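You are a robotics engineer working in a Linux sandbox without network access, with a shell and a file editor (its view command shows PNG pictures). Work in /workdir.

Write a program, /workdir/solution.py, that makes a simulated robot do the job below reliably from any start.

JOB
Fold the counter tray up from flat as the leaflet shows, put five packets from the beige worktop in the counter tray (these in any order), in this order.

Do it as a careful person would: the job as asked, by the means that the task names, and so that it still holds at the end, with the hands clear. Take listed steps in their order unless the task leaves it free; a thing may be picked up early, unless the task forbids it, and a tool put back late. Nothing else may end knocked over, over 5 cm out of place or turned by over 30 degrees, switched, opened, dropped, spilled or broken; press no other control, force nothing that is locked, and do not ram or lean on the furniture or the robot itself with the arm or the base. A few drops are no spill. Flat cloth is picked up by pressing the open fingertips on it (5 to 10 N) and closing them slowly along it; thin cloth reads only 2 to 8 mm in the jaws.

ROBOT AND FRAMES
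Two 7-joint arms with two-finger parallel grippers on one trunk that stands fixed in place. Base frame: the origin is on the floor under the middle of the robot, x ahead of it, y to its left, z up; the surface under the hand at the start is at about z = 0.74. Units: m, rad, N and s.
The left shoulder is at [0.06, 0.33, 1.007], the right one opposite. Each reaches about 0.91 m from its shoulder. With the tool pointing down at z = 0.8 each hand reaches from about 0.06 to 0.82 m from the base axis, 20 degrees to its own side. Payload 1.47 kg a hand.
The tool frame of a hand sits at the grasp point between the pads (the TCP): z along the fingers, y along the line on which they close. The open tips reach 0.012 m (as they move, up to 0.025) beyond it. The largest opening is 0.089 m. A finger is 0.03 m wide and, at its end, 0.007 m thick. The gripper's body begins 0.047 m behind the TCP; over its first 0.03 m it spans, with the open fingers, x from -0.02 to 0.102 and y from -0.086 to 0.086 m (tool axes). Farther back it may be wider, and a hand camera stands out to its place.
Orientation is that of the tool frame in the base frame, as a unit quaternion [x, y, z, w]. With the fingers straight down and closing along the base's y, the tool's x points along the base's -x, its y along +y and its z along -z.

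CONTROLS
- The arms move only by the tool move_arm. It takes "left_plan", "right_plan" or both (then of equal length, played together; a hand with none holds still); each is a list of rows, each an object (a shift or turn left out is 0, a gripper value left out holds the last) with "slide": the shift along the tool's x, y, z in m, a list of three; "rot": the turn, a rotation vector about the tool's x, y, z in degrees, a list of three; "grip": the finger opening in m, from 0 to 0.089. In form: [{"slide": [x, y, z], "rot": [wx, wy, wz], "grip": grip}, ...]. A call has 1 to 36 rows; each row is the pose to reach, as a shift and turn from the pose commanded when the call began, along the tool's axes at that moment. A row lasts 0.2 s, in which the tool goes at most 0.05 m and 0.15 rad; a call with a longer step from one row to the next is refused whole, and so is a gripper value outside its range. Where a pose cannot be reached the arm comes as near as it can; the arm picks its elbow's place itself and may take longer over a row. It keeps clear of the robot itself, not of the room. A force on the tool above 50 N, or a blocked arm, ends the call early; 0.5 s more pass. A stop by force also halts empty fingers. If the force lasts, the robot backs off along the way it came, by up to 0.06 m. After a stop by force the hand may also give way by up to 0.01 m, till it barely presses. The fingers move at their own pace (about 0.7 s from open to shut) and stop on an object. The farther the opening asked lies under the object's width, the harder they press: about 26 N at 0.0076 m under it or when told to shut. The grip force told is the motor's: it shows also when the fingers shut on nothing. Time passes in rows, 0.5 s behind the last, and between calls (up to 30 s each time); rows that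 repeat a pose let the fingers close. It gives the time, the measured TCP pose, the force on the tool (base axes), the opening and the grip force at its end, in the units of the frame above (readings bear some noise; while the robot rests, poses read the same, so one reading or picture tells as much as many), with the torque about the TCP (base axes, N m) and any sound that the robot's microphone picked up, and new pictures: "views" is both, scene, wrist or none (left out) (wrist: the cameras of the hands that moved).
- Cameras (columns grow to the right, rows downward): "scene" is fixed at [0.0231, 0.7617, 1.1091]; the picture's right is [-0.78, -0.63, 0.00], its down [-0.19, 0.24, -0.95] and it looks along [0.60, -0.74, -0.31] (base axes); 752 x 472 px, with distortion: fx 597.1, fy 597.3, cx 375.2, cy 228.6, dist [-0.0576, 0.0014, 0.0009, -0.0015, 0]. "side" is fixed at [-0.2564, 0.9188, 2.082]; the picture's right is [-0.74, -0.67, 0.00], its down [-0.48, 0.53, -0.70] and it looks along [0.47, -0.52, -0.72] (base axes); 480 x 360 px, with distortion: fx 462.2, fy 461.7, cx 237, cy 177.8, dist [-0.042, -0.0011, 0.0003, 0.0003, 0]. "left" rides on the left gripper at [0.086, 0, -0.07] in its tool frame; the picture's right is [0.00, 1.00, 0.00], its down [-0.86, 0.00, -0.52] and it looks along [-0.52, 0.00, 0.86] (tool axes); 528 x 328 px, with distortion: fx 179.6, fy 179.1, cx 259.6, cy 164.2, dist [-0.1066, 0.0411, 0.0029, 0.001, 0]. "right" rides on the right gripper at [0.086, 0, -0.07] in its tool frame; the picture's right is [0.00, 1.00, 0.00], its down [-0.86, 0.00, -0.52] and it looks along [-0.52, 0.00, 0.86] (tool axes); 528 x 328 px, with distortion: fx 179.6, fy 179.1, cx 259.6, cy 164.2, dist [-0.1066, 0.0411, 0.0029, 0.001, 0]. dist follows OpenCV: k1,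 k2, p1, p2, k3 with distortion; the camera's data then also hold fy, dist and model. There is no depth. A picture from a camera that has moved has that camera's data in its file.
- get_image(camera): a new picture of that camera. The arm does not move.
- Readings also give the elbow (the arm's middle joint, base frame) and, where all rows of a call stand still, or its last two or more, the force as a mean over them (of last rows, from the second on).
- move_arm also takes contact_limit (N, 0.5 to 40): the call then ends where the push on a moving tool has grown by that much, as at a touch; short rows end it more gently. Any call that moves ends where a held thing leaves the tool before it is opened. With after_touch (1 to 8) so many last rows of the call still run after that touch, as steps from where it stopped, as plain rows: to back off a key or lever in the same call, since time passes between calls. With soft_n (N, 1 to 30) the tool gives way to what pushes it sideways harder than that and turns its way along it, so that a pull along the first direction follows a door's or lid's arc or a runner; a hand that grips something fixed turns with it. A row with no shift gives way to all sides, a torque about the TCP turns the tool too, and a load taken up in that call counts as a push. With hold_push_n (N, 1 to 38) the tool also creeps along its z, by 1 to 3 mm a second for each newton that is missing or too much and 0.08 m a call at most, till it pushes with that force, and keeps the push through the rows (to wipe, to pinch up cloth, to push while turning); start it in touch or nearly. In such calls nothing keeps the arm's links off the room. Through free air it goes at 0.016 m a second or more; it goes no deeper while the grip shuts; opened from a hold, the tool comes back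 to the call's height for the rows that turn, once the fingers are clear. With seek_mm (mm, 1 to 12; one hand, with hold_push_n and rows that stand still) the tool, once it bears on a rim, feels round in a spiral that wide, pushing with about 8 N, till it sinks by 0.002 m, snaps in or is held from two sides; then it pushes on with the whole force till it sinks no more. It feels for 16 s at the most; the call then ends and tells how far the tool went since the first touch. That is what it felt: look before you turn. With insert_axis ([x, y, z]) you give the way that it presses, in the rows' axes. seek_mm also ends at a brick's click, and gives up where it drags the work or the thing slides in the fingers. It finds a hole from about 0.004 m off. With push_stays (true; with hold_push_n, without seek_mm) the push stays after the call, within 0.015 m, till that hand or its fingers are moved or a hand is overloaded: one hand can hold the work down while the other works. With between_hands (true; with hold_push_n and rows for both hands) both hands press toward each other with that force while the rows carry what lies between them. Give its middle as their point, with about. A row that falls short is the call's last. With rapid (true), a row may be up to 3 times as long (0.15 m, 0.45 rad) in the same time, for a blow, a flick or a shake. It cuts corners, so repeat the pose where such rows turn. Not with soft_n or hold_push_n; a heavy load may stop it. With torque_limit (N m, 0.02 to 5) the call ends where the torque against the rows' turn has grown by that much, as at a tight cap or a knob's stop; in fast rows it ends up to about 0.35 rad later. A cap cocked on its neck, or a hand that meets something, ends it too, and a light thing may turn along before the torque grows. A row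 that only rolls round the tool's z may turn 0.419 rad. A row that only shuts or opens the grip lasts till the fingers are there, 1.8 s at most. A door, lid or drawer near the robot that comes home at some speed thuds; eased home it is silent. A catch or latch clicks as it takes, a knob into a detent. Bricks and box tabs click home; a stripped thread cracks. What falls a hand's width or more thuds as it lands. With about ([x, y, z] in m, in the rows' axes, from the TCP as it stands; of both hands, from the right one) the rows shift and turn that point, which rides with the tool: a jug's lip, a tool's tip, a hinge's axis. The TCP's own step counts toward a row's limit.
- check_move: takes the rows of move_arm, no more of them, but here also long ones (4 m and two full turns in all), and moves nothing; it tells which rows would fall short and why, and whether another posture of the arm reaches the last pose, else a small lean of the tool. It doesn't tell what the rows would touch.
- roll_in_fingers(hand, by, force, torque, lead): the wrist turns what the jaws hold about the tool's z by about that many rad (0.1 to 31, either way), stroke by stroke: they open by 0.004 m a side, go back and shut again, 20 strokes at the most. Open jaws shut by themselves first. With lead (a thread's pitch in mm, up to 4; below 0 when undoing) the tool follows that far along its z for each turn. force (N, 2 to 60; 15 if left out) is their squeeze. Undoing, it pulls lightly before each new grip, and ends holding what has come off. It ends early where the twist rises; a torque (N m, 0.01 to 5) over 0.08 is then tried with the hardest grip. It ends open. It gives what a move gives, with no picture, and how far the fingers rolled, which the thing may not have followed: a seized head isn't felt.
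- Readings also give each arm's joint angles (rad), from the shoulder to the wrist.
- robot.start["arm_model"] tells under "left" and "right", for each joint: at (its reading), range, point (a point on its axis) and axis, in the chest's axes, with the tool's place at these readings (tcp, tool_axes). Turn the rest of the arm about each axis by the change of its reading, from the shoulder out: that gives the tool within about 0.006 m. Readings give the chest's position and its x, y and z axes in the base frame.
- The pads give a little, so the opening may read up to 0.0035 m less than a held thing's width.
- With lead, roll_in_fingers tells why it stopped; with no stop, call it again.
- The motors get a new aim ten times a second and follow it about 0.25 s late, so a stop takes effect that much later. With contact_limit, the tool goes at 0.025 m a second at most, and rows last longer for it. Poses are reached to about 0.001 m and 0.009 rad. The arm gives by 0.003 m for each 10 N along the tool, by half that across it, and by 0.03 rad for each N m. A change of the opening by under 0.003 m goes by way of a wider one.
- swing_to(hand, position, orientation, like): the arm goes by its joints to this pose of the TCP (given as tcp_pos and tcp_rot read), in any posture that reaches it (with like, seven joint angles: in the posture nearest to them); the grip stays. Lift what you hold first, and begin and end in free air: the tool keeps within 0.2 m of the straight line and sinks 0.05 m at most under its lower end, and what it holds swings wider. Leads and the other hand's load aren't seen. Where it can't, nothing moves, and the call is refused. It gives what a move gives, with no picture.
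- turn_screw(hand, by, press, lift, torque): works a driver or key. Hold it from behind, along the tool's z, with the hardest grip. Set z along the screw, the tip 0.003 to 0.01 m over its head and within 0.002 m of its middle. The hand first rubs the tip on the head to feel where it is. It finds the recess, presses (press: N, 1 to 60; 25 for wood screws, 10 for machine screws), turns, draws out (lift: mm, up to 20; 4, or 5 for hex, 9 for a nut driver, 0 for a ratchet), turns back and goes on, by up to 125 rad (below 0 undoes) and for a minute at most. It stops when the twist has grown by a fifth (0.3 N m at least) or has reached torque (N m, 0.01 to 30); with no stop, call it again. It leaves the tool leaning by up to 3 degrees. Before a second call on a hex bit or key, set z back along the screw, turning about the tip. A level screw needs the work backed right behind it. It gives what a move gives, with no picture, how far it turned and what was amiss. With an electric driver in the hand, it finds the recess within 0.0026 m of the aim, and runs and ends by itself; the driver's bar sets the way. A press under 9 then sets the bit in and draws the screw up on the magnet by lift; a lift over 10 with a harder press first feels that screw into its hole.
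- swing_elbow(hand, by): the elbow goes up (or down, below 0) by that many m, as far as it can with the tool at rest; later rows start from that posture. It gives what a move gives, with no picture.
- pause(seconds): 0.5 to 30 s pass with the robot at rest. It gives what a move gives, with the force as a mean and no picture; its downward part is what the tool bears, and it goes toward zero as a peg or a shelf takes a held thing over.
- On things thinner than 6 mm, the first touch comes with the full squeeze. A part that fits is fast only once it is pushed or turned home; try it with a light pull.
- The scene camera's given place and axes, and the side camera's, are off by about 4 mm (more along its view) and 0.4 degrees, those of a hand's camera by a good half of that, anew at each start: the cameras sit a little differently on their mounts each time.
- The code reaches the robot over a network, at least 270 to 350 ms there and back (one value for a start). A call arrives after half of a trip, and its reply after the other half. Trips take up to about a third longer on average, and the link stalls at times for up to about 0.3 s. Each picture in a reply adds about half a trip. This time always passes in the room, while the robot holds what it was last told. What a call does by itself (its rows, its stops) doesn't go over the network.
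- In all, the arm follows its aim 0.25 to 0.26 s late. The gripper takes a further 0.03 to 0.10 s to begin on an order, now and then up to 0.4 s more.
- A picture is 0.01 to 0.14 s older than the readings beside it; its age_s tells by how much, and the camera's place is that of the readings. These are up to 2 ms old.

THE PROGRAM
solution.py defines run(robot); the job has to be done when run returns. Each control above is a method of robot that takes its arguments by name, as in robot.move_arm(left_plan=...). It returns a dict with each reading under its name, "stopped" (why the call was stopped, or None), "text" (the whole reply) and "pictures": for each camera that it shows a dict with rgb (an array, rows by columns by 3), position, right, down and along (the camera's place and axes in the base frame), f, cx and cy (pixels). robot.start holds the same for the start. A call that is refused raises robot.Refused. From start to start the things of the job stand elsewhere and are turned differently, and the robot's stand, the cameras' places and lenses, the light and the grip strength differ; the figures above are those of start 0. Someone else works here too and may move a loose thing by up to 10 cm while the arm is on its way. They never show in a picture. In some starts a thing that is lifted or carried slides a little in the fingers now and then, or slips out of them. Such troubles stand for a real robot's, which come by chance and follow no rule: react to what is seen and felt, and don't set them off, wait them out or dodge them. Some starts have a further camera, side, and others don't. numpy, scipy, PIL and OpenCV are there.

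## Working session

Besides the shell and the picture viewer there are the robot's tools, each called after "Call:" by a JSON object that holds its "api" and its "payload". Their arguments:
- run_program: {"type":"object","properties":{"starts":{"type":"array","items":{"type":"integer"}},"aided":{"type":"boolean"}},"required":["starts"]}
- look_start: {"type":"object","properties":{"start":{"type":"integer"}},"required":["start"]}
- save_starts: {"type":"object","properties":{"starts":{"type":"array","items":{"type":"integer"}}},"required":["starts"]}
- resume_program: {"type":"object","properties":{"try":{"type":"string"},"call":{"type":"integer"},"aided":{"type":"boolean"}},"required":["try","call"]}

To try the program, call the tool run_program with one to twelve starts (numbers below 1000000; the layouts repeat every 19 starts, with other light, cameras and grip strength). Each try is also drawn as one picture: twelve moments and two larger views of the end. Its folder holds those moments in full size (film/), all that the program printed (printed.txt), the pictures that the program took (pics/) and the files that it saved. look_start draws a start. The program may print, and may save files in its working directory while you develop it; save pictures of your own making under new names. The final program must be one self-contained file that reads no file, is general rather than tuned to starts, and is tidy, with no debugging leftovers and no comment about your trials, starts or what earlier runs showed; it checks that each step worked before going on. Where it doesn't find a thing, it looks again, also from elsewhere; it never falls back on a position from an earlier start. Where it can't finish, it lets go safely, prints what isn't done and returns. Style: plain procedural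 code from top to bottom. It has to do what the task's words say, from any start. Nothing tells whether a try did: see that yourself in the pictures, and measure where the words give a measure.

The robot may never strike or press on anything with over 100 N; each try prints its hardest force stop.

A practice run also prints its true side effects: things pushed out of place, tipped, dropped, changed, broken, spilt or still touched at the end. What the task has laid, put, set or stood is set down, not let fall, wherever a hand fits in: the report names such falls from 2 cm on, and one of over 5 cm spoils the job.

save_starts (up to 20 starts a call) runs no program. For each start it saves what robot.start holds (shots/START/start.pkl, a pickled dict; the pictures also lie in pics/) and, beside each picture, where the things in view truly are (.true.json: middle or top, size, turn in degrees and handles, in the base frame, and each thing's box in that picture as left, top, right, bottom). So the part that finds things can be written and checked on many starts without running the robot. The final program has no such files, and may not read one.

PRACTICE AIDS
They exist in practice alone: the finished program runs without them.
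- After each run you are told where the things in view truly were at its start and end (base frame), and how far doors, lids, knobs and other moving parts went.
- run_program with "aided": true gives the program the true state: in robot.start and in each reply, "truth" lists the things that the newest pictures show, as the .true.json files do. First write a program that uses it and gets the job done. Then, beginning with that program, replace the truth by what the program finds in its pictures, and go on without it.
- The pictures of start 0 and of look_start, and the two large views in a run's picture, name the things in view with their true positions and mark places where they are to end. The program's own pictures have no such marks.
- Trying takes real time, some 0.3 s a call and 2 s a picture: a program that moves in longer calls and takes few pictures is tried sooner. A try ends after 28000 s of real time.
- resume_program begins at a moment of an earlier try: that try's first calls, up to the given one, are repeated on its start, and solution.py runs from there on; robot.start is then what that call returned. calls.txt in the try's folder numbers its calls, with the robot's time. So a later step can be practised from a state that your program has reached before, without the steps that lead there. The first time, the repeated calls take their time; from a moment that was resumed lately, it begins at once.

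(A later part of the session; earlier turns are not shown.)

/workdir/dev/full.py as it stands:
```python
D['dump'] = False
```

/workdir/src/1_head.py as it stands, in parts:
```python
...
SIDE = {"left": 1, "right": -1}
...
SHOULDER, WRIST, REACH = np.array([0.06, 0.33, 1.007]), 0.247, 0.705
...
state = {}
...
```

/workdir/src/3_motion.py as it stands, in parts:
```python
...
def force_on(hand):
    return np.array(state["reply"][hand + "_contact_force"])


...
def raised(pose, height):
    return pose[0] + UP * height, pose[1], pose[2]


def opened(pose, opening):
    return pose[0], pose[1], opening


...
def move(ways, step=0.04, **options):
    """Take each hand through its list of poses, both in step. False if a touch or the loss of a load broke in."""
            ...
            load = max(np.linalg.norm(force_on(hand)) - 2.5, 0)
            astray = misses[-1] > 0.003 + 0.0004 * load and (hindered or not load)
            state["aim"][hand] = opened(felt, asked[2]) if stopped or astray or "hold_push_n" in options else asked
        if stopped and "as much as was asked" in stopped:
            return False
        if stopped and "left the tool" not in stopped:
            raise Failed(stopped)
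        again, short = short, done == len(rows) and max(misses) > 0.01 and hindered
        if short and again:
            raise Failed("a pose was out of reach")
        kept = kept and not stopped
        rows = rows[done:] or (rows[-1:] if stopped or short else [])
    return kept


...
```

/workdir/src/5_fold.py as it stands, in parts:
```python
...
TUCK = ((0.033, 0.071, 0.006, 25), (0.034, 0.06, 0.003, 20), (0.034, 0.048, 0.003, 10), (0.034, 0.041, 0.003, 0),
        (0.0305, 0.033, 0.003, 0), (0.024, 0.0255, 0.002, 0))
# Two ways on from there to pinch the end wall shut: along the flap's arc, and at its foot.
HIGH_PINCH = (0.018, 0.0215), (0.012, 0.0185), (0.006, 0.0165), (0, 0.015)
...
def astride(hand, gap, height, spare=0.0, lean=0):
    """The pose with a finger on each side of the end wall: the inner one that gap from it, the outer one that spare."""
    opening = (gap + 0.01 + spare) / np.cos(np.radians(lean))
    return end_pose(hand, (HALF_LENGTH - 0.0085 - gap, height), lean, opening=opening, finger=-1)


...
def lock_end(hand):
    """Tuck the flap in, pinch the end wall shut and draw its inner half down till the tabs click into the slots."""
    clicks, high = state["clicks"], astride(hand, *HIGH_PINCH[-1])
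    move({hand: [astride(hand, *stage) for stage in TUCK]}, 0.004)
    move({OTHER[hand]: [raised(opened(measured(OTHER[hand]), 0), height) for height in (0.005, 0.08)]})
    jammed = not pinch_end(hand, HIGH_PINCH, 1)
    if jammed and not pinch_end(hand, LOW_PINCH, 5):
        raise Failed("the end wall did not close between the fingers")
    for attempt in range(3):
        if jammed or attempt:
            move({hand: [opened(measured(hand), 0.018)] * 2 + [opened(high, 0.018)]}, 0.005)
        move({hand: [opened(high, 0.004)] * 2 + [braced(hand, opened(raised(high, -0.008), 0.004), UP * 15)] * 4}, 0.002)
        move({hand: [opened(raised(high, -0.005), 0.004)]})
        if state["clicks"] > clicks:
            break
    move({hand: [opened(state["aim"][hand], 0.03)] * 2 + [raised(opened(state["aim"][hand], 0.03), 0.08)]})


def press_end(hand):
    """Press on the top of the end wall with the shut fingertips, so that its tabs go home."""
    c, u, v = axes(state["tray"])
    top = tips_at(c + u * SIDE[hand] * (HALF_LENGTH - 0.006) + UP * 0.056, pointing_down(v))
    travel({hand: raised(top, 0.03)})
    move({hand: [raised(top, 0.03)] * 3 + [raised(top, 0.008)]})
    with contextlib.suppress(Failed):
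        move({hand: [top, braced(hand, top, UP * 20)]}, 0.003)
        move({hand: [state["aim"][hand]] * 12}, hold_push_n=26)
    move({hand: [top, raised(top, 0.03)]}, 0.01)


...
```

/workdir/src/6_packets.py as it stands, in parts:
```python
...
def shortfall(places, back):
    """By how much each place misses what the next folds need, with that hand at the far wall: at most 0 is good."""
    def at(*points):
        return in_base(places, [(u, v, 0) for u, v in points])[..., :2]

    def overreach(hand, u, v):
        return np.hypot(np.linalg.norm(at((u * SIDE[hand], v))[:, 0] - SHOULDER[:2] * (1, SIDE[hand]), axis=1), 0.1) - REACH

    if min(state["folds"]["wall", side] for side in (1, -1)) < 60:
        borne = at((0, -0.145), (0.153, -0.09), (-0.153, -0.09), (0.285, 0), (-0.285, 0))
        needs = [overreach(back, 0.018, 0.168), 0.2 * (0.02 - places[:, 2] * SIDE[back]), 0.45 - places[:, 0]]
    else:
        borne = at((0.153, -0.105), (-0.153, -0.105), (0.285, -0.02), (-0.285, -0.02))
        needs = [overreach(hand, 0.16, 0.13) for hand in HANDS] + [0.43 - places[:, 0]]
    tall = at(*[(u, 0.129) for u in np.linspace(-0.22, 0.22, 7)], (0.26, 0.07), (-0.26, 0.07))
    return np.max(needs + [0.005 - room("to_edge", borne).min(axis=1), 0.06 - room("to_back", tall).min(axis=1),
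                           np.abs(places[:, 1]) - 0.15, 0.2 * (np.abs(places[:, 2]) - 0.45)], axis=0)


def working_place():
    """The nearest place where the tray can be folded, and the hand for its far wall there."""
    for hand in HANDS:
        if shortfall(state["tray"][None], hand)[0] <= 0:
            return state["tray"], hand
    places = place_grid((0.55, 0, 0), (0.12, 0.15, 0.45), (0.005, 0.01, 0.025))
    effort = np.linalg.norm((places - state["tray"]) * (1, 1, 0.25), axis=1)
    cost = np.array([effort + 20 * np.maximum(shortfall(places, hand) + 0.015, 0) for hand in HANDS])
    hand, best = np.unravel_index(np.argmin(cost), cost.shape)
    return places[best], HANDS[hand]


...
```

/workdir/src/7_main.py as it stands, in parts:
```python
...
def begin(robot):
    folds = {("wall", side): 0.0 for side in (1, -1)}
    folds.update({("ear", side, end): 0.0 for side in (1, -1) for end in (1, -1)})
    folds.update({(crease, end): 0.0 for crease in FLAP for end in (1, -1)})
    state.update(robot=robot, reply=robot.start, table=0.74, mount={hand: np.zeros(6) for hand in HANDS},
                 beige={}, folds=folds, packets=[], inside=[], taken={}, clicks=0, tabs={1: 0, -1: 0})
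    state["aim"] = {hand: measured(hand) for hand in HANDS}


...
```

```bash
cd /workdir; grep -E 'FAIL|REACH|working' runs/110_start62/log.txt | cut -c1-260 | head -20; cat dev/clear.py; grep -h 'working place' runs/110_start*/log.txt | sort | uniq -c | head -40
```

```text
  working place [540 -90  -6] right
  working place [539 -89  -6] right
      REACH left hand out of reach, approached as far as the arm can: row 7 (row 7: the arm would meet the other arm; short by 0.022 m and 0.017 rad)
      REACH right hand out of reach, approached as far as the arm can: row 4 (row 4: the arm would meet the other arm; short by 0.007 m and 0.105 rad)
      REACH left hand out of reach, approached as far as the arm can: row 1 (row 1: the arm would meet the other arm; short by 0.015 m and 0.017 rad)
      REACH left hand out of reach, approached as far as the arm can: row 1 (row 1: the arm would meet the other arm; short by 0.03 m and 0.0 rad)
FAILED 72 a pose was out of reach [('fold_walls', 880), ('pry', 844), ('move', 1391), ('move', 531)] W 0 0 | L E 0 -0 F 0 0 -0 | R E 0 0 F 0 -0 0
      REACH left hand out of reach, approached as far as the arm can: row 2 (row 2: the arm would meet the other arm; short by 0.007 m and 0.0 rad)
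      REACH left hand out of reach, approached as far as the arm can: row 1 (row 1: the arm would meet the other arm; short by 0.017 m and 0.0 rad)
  working place [553 -86  -5] right
      REACH left hand out of reach, approached as far as the arm can: row 7 (row 7: the arm would meet the other arm; short by 0.01 m and 0.0 rad)
      REACH right hand out of reach, approached as far as the arm can: row 4 (row 4: the arm would meet the other arm; short by 0.006 m and 0.105 rad)
      REACH left hand out of reach, approached as far as the arm can: row 1 (row 1: the arm would meet the other arm; short by 0.014 m and 0.017 rad)
      REACH left hand out of reach, approached as far as the arm can: row 1 (row 1: the arm would meet the other arm; short by 0.025 m and 0.0 rad)
FAILED 124 a pose was out of reach [('fold_walls', 880), ('pry', 844), ('move', 1391), ('move', 531)] W 0 0 | L E 0 0 F 0 0 -0 | R E 0 0 F 0 -0 0
      REACH left hand out of reach, approached as far as the arm can: row 5 (row 5: the arm would meet the other arm; short by 0.01 m and 0.0 rad)
      REACH left hand out of reach, approached as far as the arm can: row 1 (row 1: the arm would meet the other arm; short by 0.01 m and 0.0 rad)
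  working place [540 -80  -6] right
  working place [540 -80  -6] right
      REACH left hand out of reach, approached as far as the arm can: row 4 (row 4: the arm would meet the other arm; short by 0.004 m and 0.0 rad)
import re, glob, sys, numpy as np
rows=[]
for f in sorted(glob.glob('runs/*/log.txt')):
    if int(f.split('/')[1][:3]) < int(sys.argv[1]): continue
    back=None; place=None; cur=None; phase=False
    for l in open(f):
        m=re.search(r'working place \[.*\] (\w+)', l)
        if m: back=m.group(1)
        m=re.search(r'located \d+ \[([^]]*)\]', l)
        if m:
            if cur: rows.append(cur)
            place=np.array(m.group(1).split(),float); cur=None; reach=[]
        if 'REACH' in l and 'other arm' in l and place is not None: reach.append(float(re.search(r'short by ([\d.]+)', l).group(1)))
        if phase and back and ('play:1' in l or 'sweep:7' in l) and cur is None: cur=[f.split('/')[1], back, place, 'pry' if 'play' in l else 'bend', reach]
        if l.startswith('== make_room') and ' E 0 0 ' in l: phase=True
        if l.startswith('== fold_walls'): phase=False
    if cur: rows.append(cur)
out=[]
for name, back, p, kind, reach in rows:
    s=1 if back=='left' else -1; x,y,a=p[0]/1000,p[1]/1000,np.radians(p[2]); v=np.array([np.cos(a),np.sin(a)])
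    far=np.array([x,y])+v*0.13; near=np.array([x,y])-v*0.13; sh=np.array([0.06,0.33*s]); d=(far-sh)/np.linalg.norm(far-sh)
    dist=abs(d[0]*(near-sh)[1]-d[1]*(near-sh)[0]); out.append((dist,name,back,p,kind,reach))
for o in sorted(out,key=lambda o:o[0])[:45]: print('%.3f'%o[0],*o[1:])
print(len(out)); print([('%.3f'%o[0],o[1],o[4],o[5]) for o in sorted(out,key=lambda o:o[0])[45:] if o[5]])
      1   working place [ 575 -100  -21] right
      1   working place [442 -53   9] left
      1   working place [445 130 -19] left
      1   working place [446 133 -19] left
      1   working place [447 131 -19] left
      1   working place [464 -49   9] left
      1   working place [465 -50   9] left
      2   working place [470 130 -20] right
      1   working place [470 132 -20] right
      1   working place [471 131 -20] right
      2   working place [485 130 -21] left
      1   working place [502  43 -18] left
      1   working place [502 -14  17] left
      1   working place [509 -15  13] left
      1   working place [510 130   9] left
      1   working place [512 130   9] left
      1   working place [515  20  21] left
      2   working place [515  50 -19] right
      1   working place [517   9  12] left
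      1   working place [517  25  21] left
      1   working place [518  39 -17] right
      1   working place [520   8   9] left
      1   working place [520  10   9] left
      3   working place [520  10  21] left
      1   working place [520  14  21] left
      1   working place [520  18  22] left
      1   working place [523   5  13] left
      1   working place [524  13  22] left
      1   working place [534  20 -25] left
      1   working place [535  20 -21] right
      1   working place [535 137  11] left
      1   working place [536  22 -22] right
      1   working place [536 137  11] left
      1   working place [539 -89  -6] right
      1   working place [540 -79  -6] right
      6   working place [540 -80  -6] right
      1   working place [540 -90  -6] right
      1   working place [541 -79  -6] right
      1   working place [553 -86  -5] right
      1   working place [555 -50  -6] left
```

```bash
cd /workdir; python3 - <<'EOF'
import re
def sub(f, a, b):
    s = open(f).read(); assert s.count(a) == 1, (f, a, s.count(a)); open(f, 'w').write(s.replace(a, b))
f = 'src/6_packets.py'
sub(f, '''        needs = [overreach(back, 0.018, 0.168), 0.2 * (0.02 - places[:, 2] * SIDE[back]), 0.45 - places[:, 0]]
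''', '''        arm = at((0, 0.13))[:, 0] - SHOULDER[:2] * (1, SIDE[back])
        past_other_arm = (places[:, 2] - np.arctan2(arm[:, 1], arm[:, 0])) * SIDE[back]
        needs = [overreach(back, 0.018, 0.168), 0.22 * (0.545 - past_other_arm), 0.45 - places[:, 0]]
''')
sub(f, '''        if shortfall(state["tray"][None], hand)[0] <= 0:''', '''        if shortfall(state["tray"][None], hand)[0] + state["margin"] <= 0:''')
sub(f, '''shortfall(places, hand) + 0.015, 0)''', '''shortfall(places, hand) + state["margin"] + 0.015, 0)''')
sub('src/3_motion.py', '''        if short and again:
''', '''        if short and again:
            state["margin"] += 0.01
''')
sub('src/7_main.py', '''clicks=0, tabs={1: 0, -1: 0})''', '''clicks=0, tabs={1: 0, -1: 0}, stiff=set(), margin=0.0)''')
f = 'src/5_fold.py'
sub(f, '''# Two ways on from there''', '''# A tuck close to the creases, which bends a stiff top crease farther.
CLOSE_TUCK = TUCK[0], (0.008, 0.065, 0.002, 35), (0.008, 0.055, 0.002, 32), (0.008, 0.03, 0.002, 15), TUCK[-1]
# Two ways on from there''')
sub(f, '''    move({hand: [astride(hand, *stage) for stage in TUCK]}, 0.004)
''', '''    move({hand: [astride(hand, *stage) for stage in (CLOSE_TUCK if hand in state["stiff"] else TUCK)]}, 0.004)
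    state["stiff"].discard(hand)
''')
sub(f, '''            break
    move({hand: [opened(state["aim"][hand], 0.03)] * 2 + [raised(opened(state["aim"][hand], 0.03), 0.08)]})
''', '''            break
    else:
        state["stiff"].add(hand)
    free = opened(state["aim"][hand], 0.03 if state["clicks"] > clicks else 0.089)
    move({hand: [free] * 2})
    move({hand: [raised(free, 0.08)]})
''')
sub(f, '''        move({hand: [state["aim"][hand]] * 12}, hold_push_n=26)
''', '''        if force_on(hand)[2] > 4:
            move({hand: [state["aim"][hand]] * 12}, hold_push_n=26)
''')
EOF
sh dev/mk.sh dev/full.py; cat dev/lg.sh dev/short.sh
```

```text
# lg.sh [n runs] [grep pattern]
for d in $(ls -d /workdir/runs/* | tail -${1:-1}); do echo "## $d"; grep -E "${2:-.}" $d/log.txt | sed -E 's/\[ +/[/g; s/([^ ]) +/\1 /g' | cut -c1-250; tail -4 $d/printed.txt | cut -c1-250; done
sh /workdir/dev/lg.sh ${1:-1} "$2" | sed -E 's/np.float64//g; s/ e\[[^]]*\]//g; s/ sd \[[^]]*\]//; s/-0 /0 /g; s/ \| L E 0 0 F 0 0 -?0 \| R E 0 0 F 0 0 -?0//; s/stopped in //; s/; the commanded.*//' | cut -c1-170
```

Call:
{"api": "run_program", "payload": {"starts": [59,62,47,58,63,68], "aided": true}}

```text
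start 59: the program ran to its end; ended at 844 s after 426 calls; force stops 0; side effects: none; picture: runs/121_start59/film.png
truly, at the start (base frame, m): counter tray middle [0.56, -0.008, 0.741], turned 95.0 degrees; packet middle [0.716, 0.296, 0.76], turned -57.0 degrees; counter tray inside top [0.556, -0.009, 0.743], turned 95.0 degrees; packet middle [0.473, -0.378, 0.76], turned -61.0 degrees; packet middle [0.702, -0.295, 0.76], turned -93.0 degrees; packet middle [0.569, 0.354, 0.76], turned -82.0 degrees; packet middle [0.458, 0.342, 0.76], turned -96.0 degrees; counter tray right inner wall middle [0.541, 0.23, 0.741], turned to 0.0 degrees (shut 90.0, open 0.0); counter tray right wall top middle [0.543, 0.201, 0.741], turned to 0.0 degrees (shut 90.0, open 0.0); counter tray left back ear middle [0.474, -0.2, 0.741], turned to 0.0 degrees (shut 90.0, open 0.0); counter tray right outer wall middle [0.546, 0.171, 0.741], turned to 0.0 degrees (shut 90.0, open 0.0); counter tray right front ear middle [0.647, 0.184, 0.741], turned to 0.0 degrees (shut 90.0, open 0.0); counter tray right back ear middle [0.444, 0.167, 0.741], turned to 0.0 degrees (shut 90.0, open 0.0); counter tray left outer wall middle [0.575, -0.188, 0.741], turned to 0.0 degrees (shut 90.0, open 0.0); counter tray left wall top middle [0.578, -0.217, 0.741], turned to 0.0 degrees (shut 90.0, open 0.0); counter tray left inner wall middle [0.58, -0.247, 0.741], turned to 0.0 degrees (shut 90.0, open 0.0)
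truly, at the end (base frame, m): counter tray middle [0.489, 0.002, 0.741], turned 98.0 degrees; packet middle [0.503, 0.103, 0.763], turned -171.0 degrees; counter tray inside top [0.485, 0.002, 0.743], turned 98.0 degrees; packet middle [0.515, 0.003, 0.763], turned -172.0 degrees; packet middle [0.471, -0.055, 0.763], turned 12.0 degrees; packet middle [0.452, 0.046, 0.763], turned -172.0 degrees; packet middle [0.532, -0.087, 0.763], turned 9.0 degrees; counter tray right wall top middle [0.467, 0.151, 0.794], turned to 94.3 degrees (shut 90.0, open 0.0); counter tray left wall top middle [0.511, -0.146, 0.794], turned to 92.7 degrees (shut 90.0, open 0.0); counter tray right outer wall middle [0.467, 0.154, 0.768], turned to 89.5 degrees (shut 90.0, open 0.0); counter tray left outer wall middle [0.512, -0.15, 0.768], turned to 89.5 degrees (shut 90.0, open 0.0); counter tray right inner wall middle [0.468, 0.147, 0.768], turned to 84.9 degrees (shut 90.0, open 0.0); counter tray right front ear middle [0.51, 0.157, 0.769], turned to 89.6 degrees (shut 90.0, open 0.0); counter tray right back ear middle [0.424, 0.144, 0.769], turned to 89.6 degrees (shut 90.0, open 0.0); counter tray left inner wall middle [0.511, -0.143, 0.768], turned to 86.5 degrees (shut 90.0, open 0.0); counter tray left back ear middle [0.468, -0.153, 0.769], turned to 89.6 degrees (shut 90.0, open 0.0)
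truly, parts that move: counter tray right inner wall turns from 90 (shut) to 0 (open) degrees: 0 at the start, 0 to 108.4 on the way, 84.9 at the end; counter tray right wall top turns from 90 (shut) to 0 (open) degrees: 0 at the start, 0 to 97.7 on the way, 94.3 at the end; counter tray left back ear turns from 90 (shut) to 0 (open) degrees: 0 at the start, -25.1 to 151.6 on the way, 89.6 at the end; counter tray right outer wall turns from 90 (shut) to 0 (open) degrees: 0 at the start, -0.1 to 92 on the way, 89.5 at the end; counter tray right front ear turns from 90 (shut) to 0 (open) degrees: 0 at the start, -27.8 to 154.4 on the way, 89.6 at the end; counter tray right back ear turns from 90 (shut) to 0 (open) degrees: 0 at the start, -25.1 to 148.2 on the way, 89.6 at the end; counter tray left outer wall turns from 90 (shut) to 0 (open) degrees: 0 at the start, -0.1 to 90.6 on the way, 89.5 at the end; counter tray left wall top turns from 90 (shut) to 0 (open) degrees: 0 at the start, 0 to 98 on the way, 92.7 at the end
The tray is folded and locked, and five packets lie in it.

start 62: the program ran to its end; ended at 825 s after 391 calls; force stops 0; side effects: none; picture: runs/121_start62/film.png
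truly, at the start (base frame, m): counter tray middle [0.54, -0.093, 0.741], turned 94.0 degrees; packet middle [0.535, 0.248, 0.76], turned -84.0 degrees; counter tray inside top [0.536, -0.094, 0.743], turned 94.0 degrees; packet middle [0.393, -0.398, 0.76], turned -114.0 degrees; packet middle [0.364, 0.252, 0.76], turned -87.0 degrees; packet middle [0.497, -0.447, 0.76], turned -79.0 degrees; packet middle [0.688, 0.205, 0.76], turned -97.0 degrees; counter tray left wall top middle [0.556, -0.303, 0.741], turned to 0.0 degrees (shut 90.0, open 0.0); counter tray left outer wall middle [0.554, -0.273, 0.741], turned to 0.0 degrees (shut 90.0, open 0.0); counter tray left inner wall middle [0.559, -0.332, 0.741], turned to 0.0 degrees (shut 90.0, open 0.0); counter tray left back ear middle [0.453, -0.285, 0.741], turned to 0.0 degrees (shut 90.0, open 0.0); counter tray left front ear middle [0.656, -0.269, 0.741], turned to 0.0 degrees (shut 90.0, open 0.0); counter tray right back ear middle [0.424, 0.082, 0.741], turned to 0.0 degrees (shut 90.0, open 0.0); counter tray right outer wall middle [0.526, 0.086, 0.741], turned to 0.0 degrees (shut 90.0, open 0.0); counter tray right wall top middle [0.524, 0.116, 0.741], turned to 0.0 degrees (shut 90.0, open 0.0); counter tray right inner wall middle [0.521, 0.145, 0.741], turned to 0.0 degrees (shut 90.0, open 0.0)
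truly, at the end (base frame, m): counter tray middle [0.469, -0.063, 0.741], turned 105.0 degrees; packet middle [0.47, 0.036, 0.763], turned -164.0 degrees; counter tray inside top [0.465, -0.064, 0.743], turned 105.0 degrees; packet middle [0.431, -0.026, 0.763], turned -169.0 degrees; packet middle [0.495, -0.055, 0.763], turned -165.0 degrees; packet middle [0.456, -0.115, 0.763], turned 20.0 degrees; packet middle [0.519, -0.15, 0.763], turned 16.0 degrees; counter tray left wall top middle [0.509, -0.207, 0.794], turned to 92.8 degrees (shut 90.0, open 0.0); counter tray right wall top middle [0.429, 0.082, 0.794], turned to 94.2 degrees (shut 90.0, open 0.0); counter tray right outer wall middle [0.428, 0.085, 0.768], turned to 89.5 degrees (shut 90.0, open 0.0); counter tray left outer wall middle [0.51, -0.211, 0.768], turned to 89.5 degrees (shut 90.0, open 0.0); counter tray left inner wall middle [0.508, -0.204, 0.768], turned to 86.4 degrees (shut 90.0, open 0.0); counter tray right inner wall middle [0.43, 0.078, 0.768], turned to 85.0 degrees (shut 90.0, open 0.0); counter tray left back ear middle [0.466, -0.219, 0.769], turned to 89.6 degrees (shut 90.0, open 0.0); counter tray right front ear middle [0.471, 0.094, 0.769], turned to 89.6 degrees (shut 90.0, open 0.0); counter tray right back ear middle [0.386, 0.07, 0.769], turned to 89.6 degrees (shut 90.0, open 0.0)
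truly, parts that move: counter tray left wall top turns from 90 (shut) to 0 (open) degrees: 0 at the start, 0 to 97.9 on the way, 92.8 at the end; counter tray left outer wall turns from 90 (shut) to 0 (open) degrees: 0 at the start, 0 to 90.5 on the way, 89.5 at the end; counter tray left inner wall turns from 90 (shut) to 0 (open) degrees: 0 at the start, 0 to 111.4 on the way, 86.4 at the end; counter tray left back ear turns from 90 (shut) to 0 (open) degrees: 0 at the start, -22.7 to 153.2 on the way, 89.6 at the end; counter tray left front ear turns from 90 (shut) to 0 (open) degrees: 0 at the start, -27.8 to 156.5 on the way, 89.6 at the end; counter tray right back ear turns from 90 (shut) to 0 (open) degrees: 0 at the start, -22.7 to 149 on the way, 89.6 at the end; counter tray right outer wall turns from 90 (shut) to 0 (open) degrees: 0 at the start, 0 to 92.1 on the way, 89.5 at the end; counter tray right wall top turns from 90 (shut) to 0 (open) degrees: 0 at the start, 0 to 98 on the way, 94.2 at the end
The tray is folded and locked, and five packets lie in it.

start 47: the program ran to its end; ended at 758 s after 373 calls; force stops 0; side effects: none; picture: runs/121_start47/film.png
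truly, at the start (base frame, m): counter tray middle [0.517, 0.157, 0.741], turned 77.0 degrees; packet middle [0.472, -0.281, 0.76], turned -61.0 degrees; counter tray inside top [0.513, 0.158, 0.743], turned 77.0 degrees; packet middle [0.525, 0.501, 0.76], turned -109.0 degrees; packet middle [0.646, -0.246, 0.76], turned -52.0 degrees; packet middle [0.398, 0.465, 0.76], turned -90.0 degrees; packet middle [0.679, 0.47, 0.76], turned -63.0 degrees; counter tray right back ear middle [0.458, 0.359, 0.741], turned to 0.0 degrees (shut 90.0, open 0.0); counter tray right inner wall middle [0.569, 0.39, 0.741], turned to 0.0 degrees (shut 90.0, open 0.0); counter tray left inner wall middle [0.464, -0.077, 0.741], turned to 0.0 degrees (shut 90.0, open 0.0); counter tray left wall top middle [0.471, -0.048, 0.741], turned to 0.0 degrees (shut 90.0, open 0.0); counter tray right wall top middle [0.563, 0.362, 0.741], turned to 0.0 degrees (shut 90.0, open 0.0); counter tray left outer wall middle [0.477, -0.019, 0.741], turned to 0.0 degrees (shut 90.0, open 0.0); counter tray right outer wall middle [0.556, 0.332, 0.741], turned to 0.0 degrees (shut 90.0, open 0.0); counter tray left back ear middle [0.377, -0.001, 0.741], turned to 0.0 degrees (shut 90.0, open 0.0); counter tray left front ear middle [0.576, -0.045, 0.741], turned to 0.0 degrees (shut 90.0, open 0.0)
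truly, at the end (base frame, m): counter tray middle [0.433, 0.145, 0.741], turned 70.0 degrees; packet middle [0.456, 0.132, 0.763], turned 151.0 degrees; counter tray inside top [0.429, 0.146, 0.743], turned 70.0 degrees; packet middle [0.421, 0.201, 0.763], turned 160.0 degrees; packet middle [0.494, 0.225, 0.763], turned 160.0 degrees; packet middle [0.393, 0.109, 0.763], turned -18.0 degrees; packet middle [0.426, 0.042, 0.763], turned -20.0 degrees; counter tray left wall top middle [0.382, 0.004, 0.794], turned to 93.0 degrees (shut 90.0, open 0.0); counter tray right wall top middle [0.484, 0.286, 0.794], turned to 94.7 degrees (shut 90.0, open 0.0); counter tray left outer wall middle [0.381, 0.001, 0.768], turned to 89.5 degrees (shut 90.0, open 0.0); counter tray right outer wall middle [0.485, 0.289, 0.768], turned to 89.5 degrees (shut 90.0, open 0.0); counter tray left inner wall middle [0.383, 0.007, 0.768], turned to 86.2 degrees (shut 90.0, open 0.0); counter tray right inner wall middle [0.483, 0.282, 0.768], turned to 84.5 degrees (shut 90.0, open 0.0); counter tray left front ear middle [0.423, -0.011, 0.769], turned to 89.6 degrees (shut 90.0, open 0.0); counter tray right front ear middle [0.525, 0.271, 0.769], turned to 89.6 degrees (shut 90.0, open 0.0); counter tray right back ear middle [0.443, 0.301, 0.769], turned to 89.6 degrees (shut 90.0, open 0.0)
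truly, parts that move: counter tray right back ear turns from 90 (shut) to 0 (open) degrees: 0 at the start, -19.9 to 146.2 on the way, 89.6 at the end; counter tray right inner wall turns from 90 (shut) to 0 (open) degrees: 0 at the start, 0 to 109.6 on the way, 84.5 at the end; counter tray left inner wall turns from 90 (shut) to 0 (open) degrees: 0 at the start, 0 to 109.5 on the way, 86.2 at the end; counter tray left wall top turns from 90 (shut) to 0 (open) degrees: 0 at the start, 0 to 98.4 on the way, 93 at the end; counter tray right wall top turns from 90 (shut) to 0 (open) degrees: 0 at the start, 0 to 98.2 on the way, 94.7 at the end; counter tray left outer wall turns from 90 (shut) to 0 (open) degrees: 0 at the start, 0 to 90.6 on the way, 89.5 at the end; counter tray right outer wall turns from 90 (shut) to 0 (open) degrees: 0 at the start, -0.1 to 90.6 on the way, 89.5 at the end; counter tray left back ear turns from 90 (shut) to 0 (open) degrees: 0 at the start, -19.9 to 151.2 on the way, 89.6 at the end
The tray is folded and locked, and five packets lie in it.

start 58: the program ran to its end; ended at 1104 s after 542 calls; force stops 0; side effects: none; picture: runs/121_start58/film.png
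truly, at the start (base frame, m): counter tray middle [0.637, 0.084, 0.741], turned -128.0 degrees; packet middle [0.708, 0.396, 0.76], turned -71.0 degrees; counter tray inside top [0.641, 0.081, 0.743], turned -128.0 degrees; packet middle [0.62, -0.347, 0.76], turned -93.0 degrees; packet middle [0.595, 0.409, 0.76], turned -118.0 degrees; packet middle [0.503, -0.229, 0.76], turned -59.0 degrees; packet middle [0.509, 0.39, 0.76], turned -82.0 degrees; counter tray right inner wall middle [0.489, -0.104, 0.741], turned to 0.0 degrees (shut 90.0, open 0.0); counter tray right wall top middle [0.508, -0.081, 0.741], turned to 0.0 degrees (shut 90.0, open 0.0); counter tray right outer wall middle [0.526, -0.058, 0.741], turned to 0.0 degrees (shut 90.0, open 0.0); counter tray right front ear middle [0.443, 0.002, 0.741], turned to 0.0 degrees (shut 90.0, open 0.0); counter tray right back ear middle [0.603, -0.124, 0.741], turned to 0.0 degrees (shut 90.0, open 0.0); counter tray front wall middle [0.556, 0.148, 0.741], turned to 0.0 degrees (shut 90.0, open 0.0); counter tray left front ear middle [0.671, 0.292, 0.741], turned to 0.0 degrees (shut 90.0, open 0.0); counter tray back wall middle [0.718, 0.02, 0.741], turned to 0.0 degrees (shut 90.0, open 0.0)
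truly, at the end (base frame, m): counter tray middle [0.553, -0.026, 0.741], turned -96.0 degrees; packet middle [0.578, -0.438, 0.76], turned -58.0 degrees; counter tray inside top [0.557, -0.026, 0.743], turned -96.0 degrees; packet middle [0.696, -0.376, 0.76], turned -93.0 degrees; packet middle [0.595, 0.409, 0.76], turned -118.0 degrees; packet middle [0.509, 0.39, 0.76], turned -82.0 degrees; packet middle [0.708, 0.396, 0.76], turned -71.0 degrees; counter tray left inner wall middle [0.571, 0.14, 0.797], turned to 72.1 degrees (shut 90.0, open 0.0); counter tray left wall top middle [0.574, 0.164, 0.783], turned to 37.7 degrees (shut 90.0, open 0.0); counter tray left back ear middle [0.613, 0.118, 0.769], turned to 90.5 degrees (shut 90.0, open 0.0); counter tray left front ear middle [0.526, 0.13, 0.769], turned to 86.8 degrees (shut 90.0, open 0.0); counter tray left outer wall middle [0.572, 0.145, 0.761], turned to 46.4 degrees (shut 90.0, open 0.0); counter tray right back ear middle [0.58, -0.18, 0.769], turned to 89.7 degrees (shut 90.0, open 0.0); counter tray right front ear middle [0.493, -0.171, 0.769], turned to 88.4 degrees (shut 90.0, open 0.0); counter tray right outer wall middle [0.533, -0.204, 0.742], turned to 0.2 degrees (shut 90.0, open 0.0); counter tray front wall middle [0.475, -0.017, 0.768], turned to 86.6 degrees (shut 90.0, open 0.0)
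truly, parts that move: counter tray right inner wall turns from 90 (shut) to 0 (open) degrees: 0 at the start, 0 to 0.1 on the way, 0.1 at the end; counter tray right wall top turns from 90 (shut) to 0 (open) degrees: 0 at the start, 0 to 0.3 on the way, 0.2 at the end; counter tray right outer wall turns from 90 (shut) to 0 (open) degrees: 0 at the start, 0 to 1.1 on the way, 0.2 at the end; counter tray right front ear turns from 90 (shut) to 0 (open) degrees: 0 at the start, -19.1 to 153.8 on the way, 88.4 at the end; counter tray right back ear turns from 90 (shut) to 0 (open) degrees: 0 at the start, -20.6 to 155.5 on the way, 89.7 at the end; counter tray front wall turns from 90 (shut) to 0 (open) degrees: 0 at the start, 0 to 144.5 on the way, 86.6 at the end; counter tray left front ear turns from 90 (shut) to 0 (open) degrees: 0 at the start, -19.1 to 149.6 on the way, 86.8 at the end; counter tray back wall turns from 90 (shut) to 0 (open) degrees: 0 at the start, 0 to 145.1 on the way, 86.5 at the end
Stopped: the tabs did not click. Not done: roll the left end over and lock it; roll the right end over and lock it; put five packets in the tray.

start 63: the program ran to its end; ended at 829 s after 410 calls; force stops 0; side effects: none; picture: runs/121_start63/film.png
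truly, at the start (base frame, m): counter tray middle [0.536, 0.137, 0.741], turned -79.0 degrees; packet middle [0.454, -0.242, 0.76], turned -64.0 degrees; counter tray inside top [0.54, 0.138, 0.743], turned -79.0 degrees; packet middle [0.539, 0.466, 0.76], turned -92.0 degrees; packet middle [0.449, 0.506, 0.76], turned -79.0 degrees; packet middle [0.614, -0.205, 0.76], turned -91.0 degrees; packet middle [0.71, 0.428, 0.76], turned -111.0 degrees; counter tray right front ear middle [0.47, -0.063, 0.741], turned to 0.0 degrees (shut 90.0, open 0.0); counter tray right outer wall middle [0.57, -0.04, 0.741], turned to 0.0 degrees (shut 90.0, open 0.0); counter tray right wall top middle [0.575, -0.069, 0.741], turned to 0.0 degrees (shut 90.0, open 0.0); counter tray right inner wall middle [0.581, -0.098, 0.741], turned to 0.0 degrees (shut 90.0, open 0.0); counter tray front wall middle [0.434, 0.118, 0.741], turned to 0.0 degrees (shut 90.0, open 0.0); counter tray left front ear middle [0.401, 0.299, 0.741], turned to 0.0 degrees (shut 90.0, open 0.0); counter tray left wall top middle [0.496, 0.343, 0.741], turned to 0.0 degrees (shut 90.0, open 0.0); counter tray left inner wall middle [0.49, 0.372, 0.741], turned to 0.0 degrees (shut 90.0, open 0.0); counter tray left outer wall middle [0.502, 0.314, 0.741], turned to 0.0 degrees (shut 90.0, open 0.0)
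truly, at the end (base frame, m): counter tray middle [0.49, 0.087, 0.741], turned -73.0 degrees; packet middle [0.543, 0.003, 0.763], turned 16.0 degrees; counter tray inside top [0.494, 0.088, 0.743], turned -73.0 degrees; packet middle [0.476, 0.034, 0.763], turned 17.0 degrees; packet middle [0.517, 0.093, 0.763], turned -163.0 degrees; packet middle [0.451, 0.128, 0.763], turned -163.0 degrees; packet middle [0.488, 0.187, 0.763], turned -164.0 degrees; counter tray right wall top middle [0.533, -0.057, 0.794], turned to 94.8 degrees (shut 90.0, open 0.0); counter tray left wall top middle [0.447, 0.231, 0.795], turned to 89.5 degrees (shut 90.0, open 0.0); counter tray right outer wall middle [0.534, -0.06, 0.768], turned to 89.5 degrees (shut 90.0, open 0.0); counter tray left outer wall middle [0.446, 0.234, 0.768], turned to 89.4 degrees (shut 90.0, open 0.0); counter tray right inner wall middle [0.532, -0.053, 0.768], turned to 84.4 degrees (shut 90.0, open 0.0); counter tray left inner wall middle [0.448, 0.227, 0.768], turned to 89.7 degrees (shut 90.0, open 0.0); counter tray right back ear middle [0.575, -0.044, 0.769], turned to 89.6 degrees (shut 90.0, open 0.0); counter tray right front ear middle [0.491, -0.069, 0.769], turned to 89.6 degrees (shut 90.0, open 0.0); counter tray left back ear middle [0.489, 0.243, 0.769], turned to 89.6 degrees (shut 90.0, open 0.0)
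truly, parts that move: counter tray right front ear turns from 90 (shut) to 0 (open) degrees: 0 at the start, -19.9 to 155.4 on the way, 89.6 at the end; counter tray right outer wall turns from 90 (shut) to 0 (open) degrees: 0 at the start, -0.1 to 90.5 on the way, 89.5 at the end; counter tray right wall top turns from 90 (shut) to 0 (open) degrees: 0 at the start, 0 to 98.2 on the way, 94.8 at the end; counter tray right inner wall turns from 90 (shut) to 0 (open) degrees: 0 at the start, 0 to 109.1 on the way, 84.4 at the end; counter tray front wall turns from 90 (shut) to 0 (open) degrees: 0 at the start, 0 to 144.8 on the way, 86.2 at the end; counter tray left front ear turns from 90 (shut) to 0 (open) degrees: 0 at the start, -19.9 to 151.2 on the way, 89.6 at the end; counter tray left wall top turns from 90 (shut) to 0 (open) degrees: 0 at the start, 0 to 98.4 on the way, 89.5 at the end; counter tray left inner wall turns from 90 (shut) to 0 (open) degrees: 0 at the start, 0 to 110.2 on the way, 89.7 at the end
The tray is folded and locked, and five packets lie in it.

start 68: the program ran to its end; ended at 783 s after 374 calls; force stops 0; side effects: none; picture: runs/121_start68/film.png
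truly, at the start (base frame, m): counter tray middle [0.554, -0.014, 0.741], turned -92.0 degrees; packet middle [0.693, 0.258, 0.76], turned -98.0 degrees; counter tray inside top [0.558, -0.014, 0.743], turned -92.0 degrees; packet middle [0.473, 0.312, 0.76], turned -98.0 degrees; packet middle [0.448, -0.35, 0.76], turned -110.0 degrees; packet middle [0.69, -0.396, 0.76], turned -114.0 degrees; packet middle [0.385, 0.3, 0.76], turned -92.0 degrees; counter tray right front ear middle [0.447, -0.195, 0.741], turned to 0.0 degrees (shut 90.0, open 0.0); counter tray right outer wall middle [0.548, -0.194, 0.741], turned to 0.0 degrees (shut 90.0, open 0.0); counter tray right wall top middle [0.548, -0.224, 0.741], turned to 0.0 degrees (shut 90.0, open 0.0); counter tray left front ear middle [0.457, 0.173, 0.741], turned to 0.0 degrees (shut 90.0, open 0.0); counter tray right inner wall middle [0.547, -0.253, 0.741], turned to 0.0 degrees (shut 90.0, open 0.0); counter tray front wall middle [0.45, -0.011, 0.741], turned to 0.0 degrees (shut 90.0, open 0.0); counter tray left wall top middle [0.56, 0.196, 0.741], turned to 0.0 degrees (shut 90.0, open 0.0); counter tray left outer wall middle [0.559, 0.166, 0.741], turned to 0.0 degrees (shut 90.0, open 0.0); counter tray left inner wall middle [0.56, 0.225, 0.741], turned to 0.0 degrees (shut 90.0, open 0.0)
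truly, at the end (base frame, m): counter tray middle [0.499, -0.003, 0.741], turned -100.0 degrees; packet middle [0.462, -0.044, 0.763], turned -10.0 degrees; counter tray inside top [0.503, -0.004, 0.743], turned -100.0 degrees; packet middle [0.543, 0.087, 0.763], turned 170.0 degrees; packet middle [0.526, -0.008, 0.763], turned 169.0 degrees; packet middle [0.479, 0.05, 0.763], turned 170.0 degrees; packet middle [0.51, -0.105, 0.763], turned -11.0 degrees; counter tray right wall top middle [0.472, -0.151, 0.794], turned to 94.8 degrees (shut 90.0, open 0.0); counter tray left wall top middle [0.525, 0.145, 0.794], turned to 93.7 degrees (shut 90.0, open 0.0); counter tray right outer wall middle [0.471, -0.154, 0.768], turned to 89.5 degrees (shut 90.0, open 0.0); counter tray left outer wall middle [0.526, 0.148, 0.768], turned to 89.5 degrees (shut 90.0, open 0.0); counter tray right inner wall middle [0.473, -0.147, 0.768], turned to 84.4 degrees (shut 90.0, open 0.0); counter tray left inner wall middle [0.525, 0.141, 0.768], turned to 85.6 degrees (shut 90.0, open 0.0); counter tray right back ear middle [0.515, -0.158, 0.769], turned to 89.6 degrees (shut 90.0, open 0.0); counter tray right front ear middle [0.429, -0.143, 0.769], turned to 89.6 degrees (shut 90.0, open 0.0); counter tray left front ear middle [0.482, 0.153, 0.769], turned to 89.6 degrees (shut 90.0, open 0.0)
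truly, parts that move: counter tray right front ear turns from 90 (shut) to 0 (open) degrees: 0 at the start, -22.4 to 149.9 on the way, 89.6 at the end; counter tray right outer wall turns from 90 (shut) to 0 (open) degrees: 0 at the start, 0 to 90.6 on the way, 89.5 at the end; counter tray right wall top turns from 90 (shut) to 0 (open) degrees: 0 at the start, 0 to 97.8 on the way, 94.8 at the end; counter tray left front ear turns from 90 (shut) to 0 (open) degrees: 0 at the start, -22.4 to 148.4 on the way, 89.6 at the end; counter tray right inner wall turns from 90 (shut) to 0 (open) degrees: 0 at the start, 0 to 108.6 on the way, 84.4 at the end; counter tray front wall turns from 90 (shut) to 0 (open) degrees: 0 at the start, 0 to 145.7 on the way, 86 at the end; counter tray left wall top turns from 90 (shut) to 0 (open) degrees: 0 at the start, 0 to 97.9 on the way, 93.7 at the end; counter tray left outer wall turns from 90 (shut) to 0 (open) degrees: 0 at the start, -0.1 to 92.7 on the way, 89.5 at the end
The tray is folded and locked, and five packets lie in it.
```

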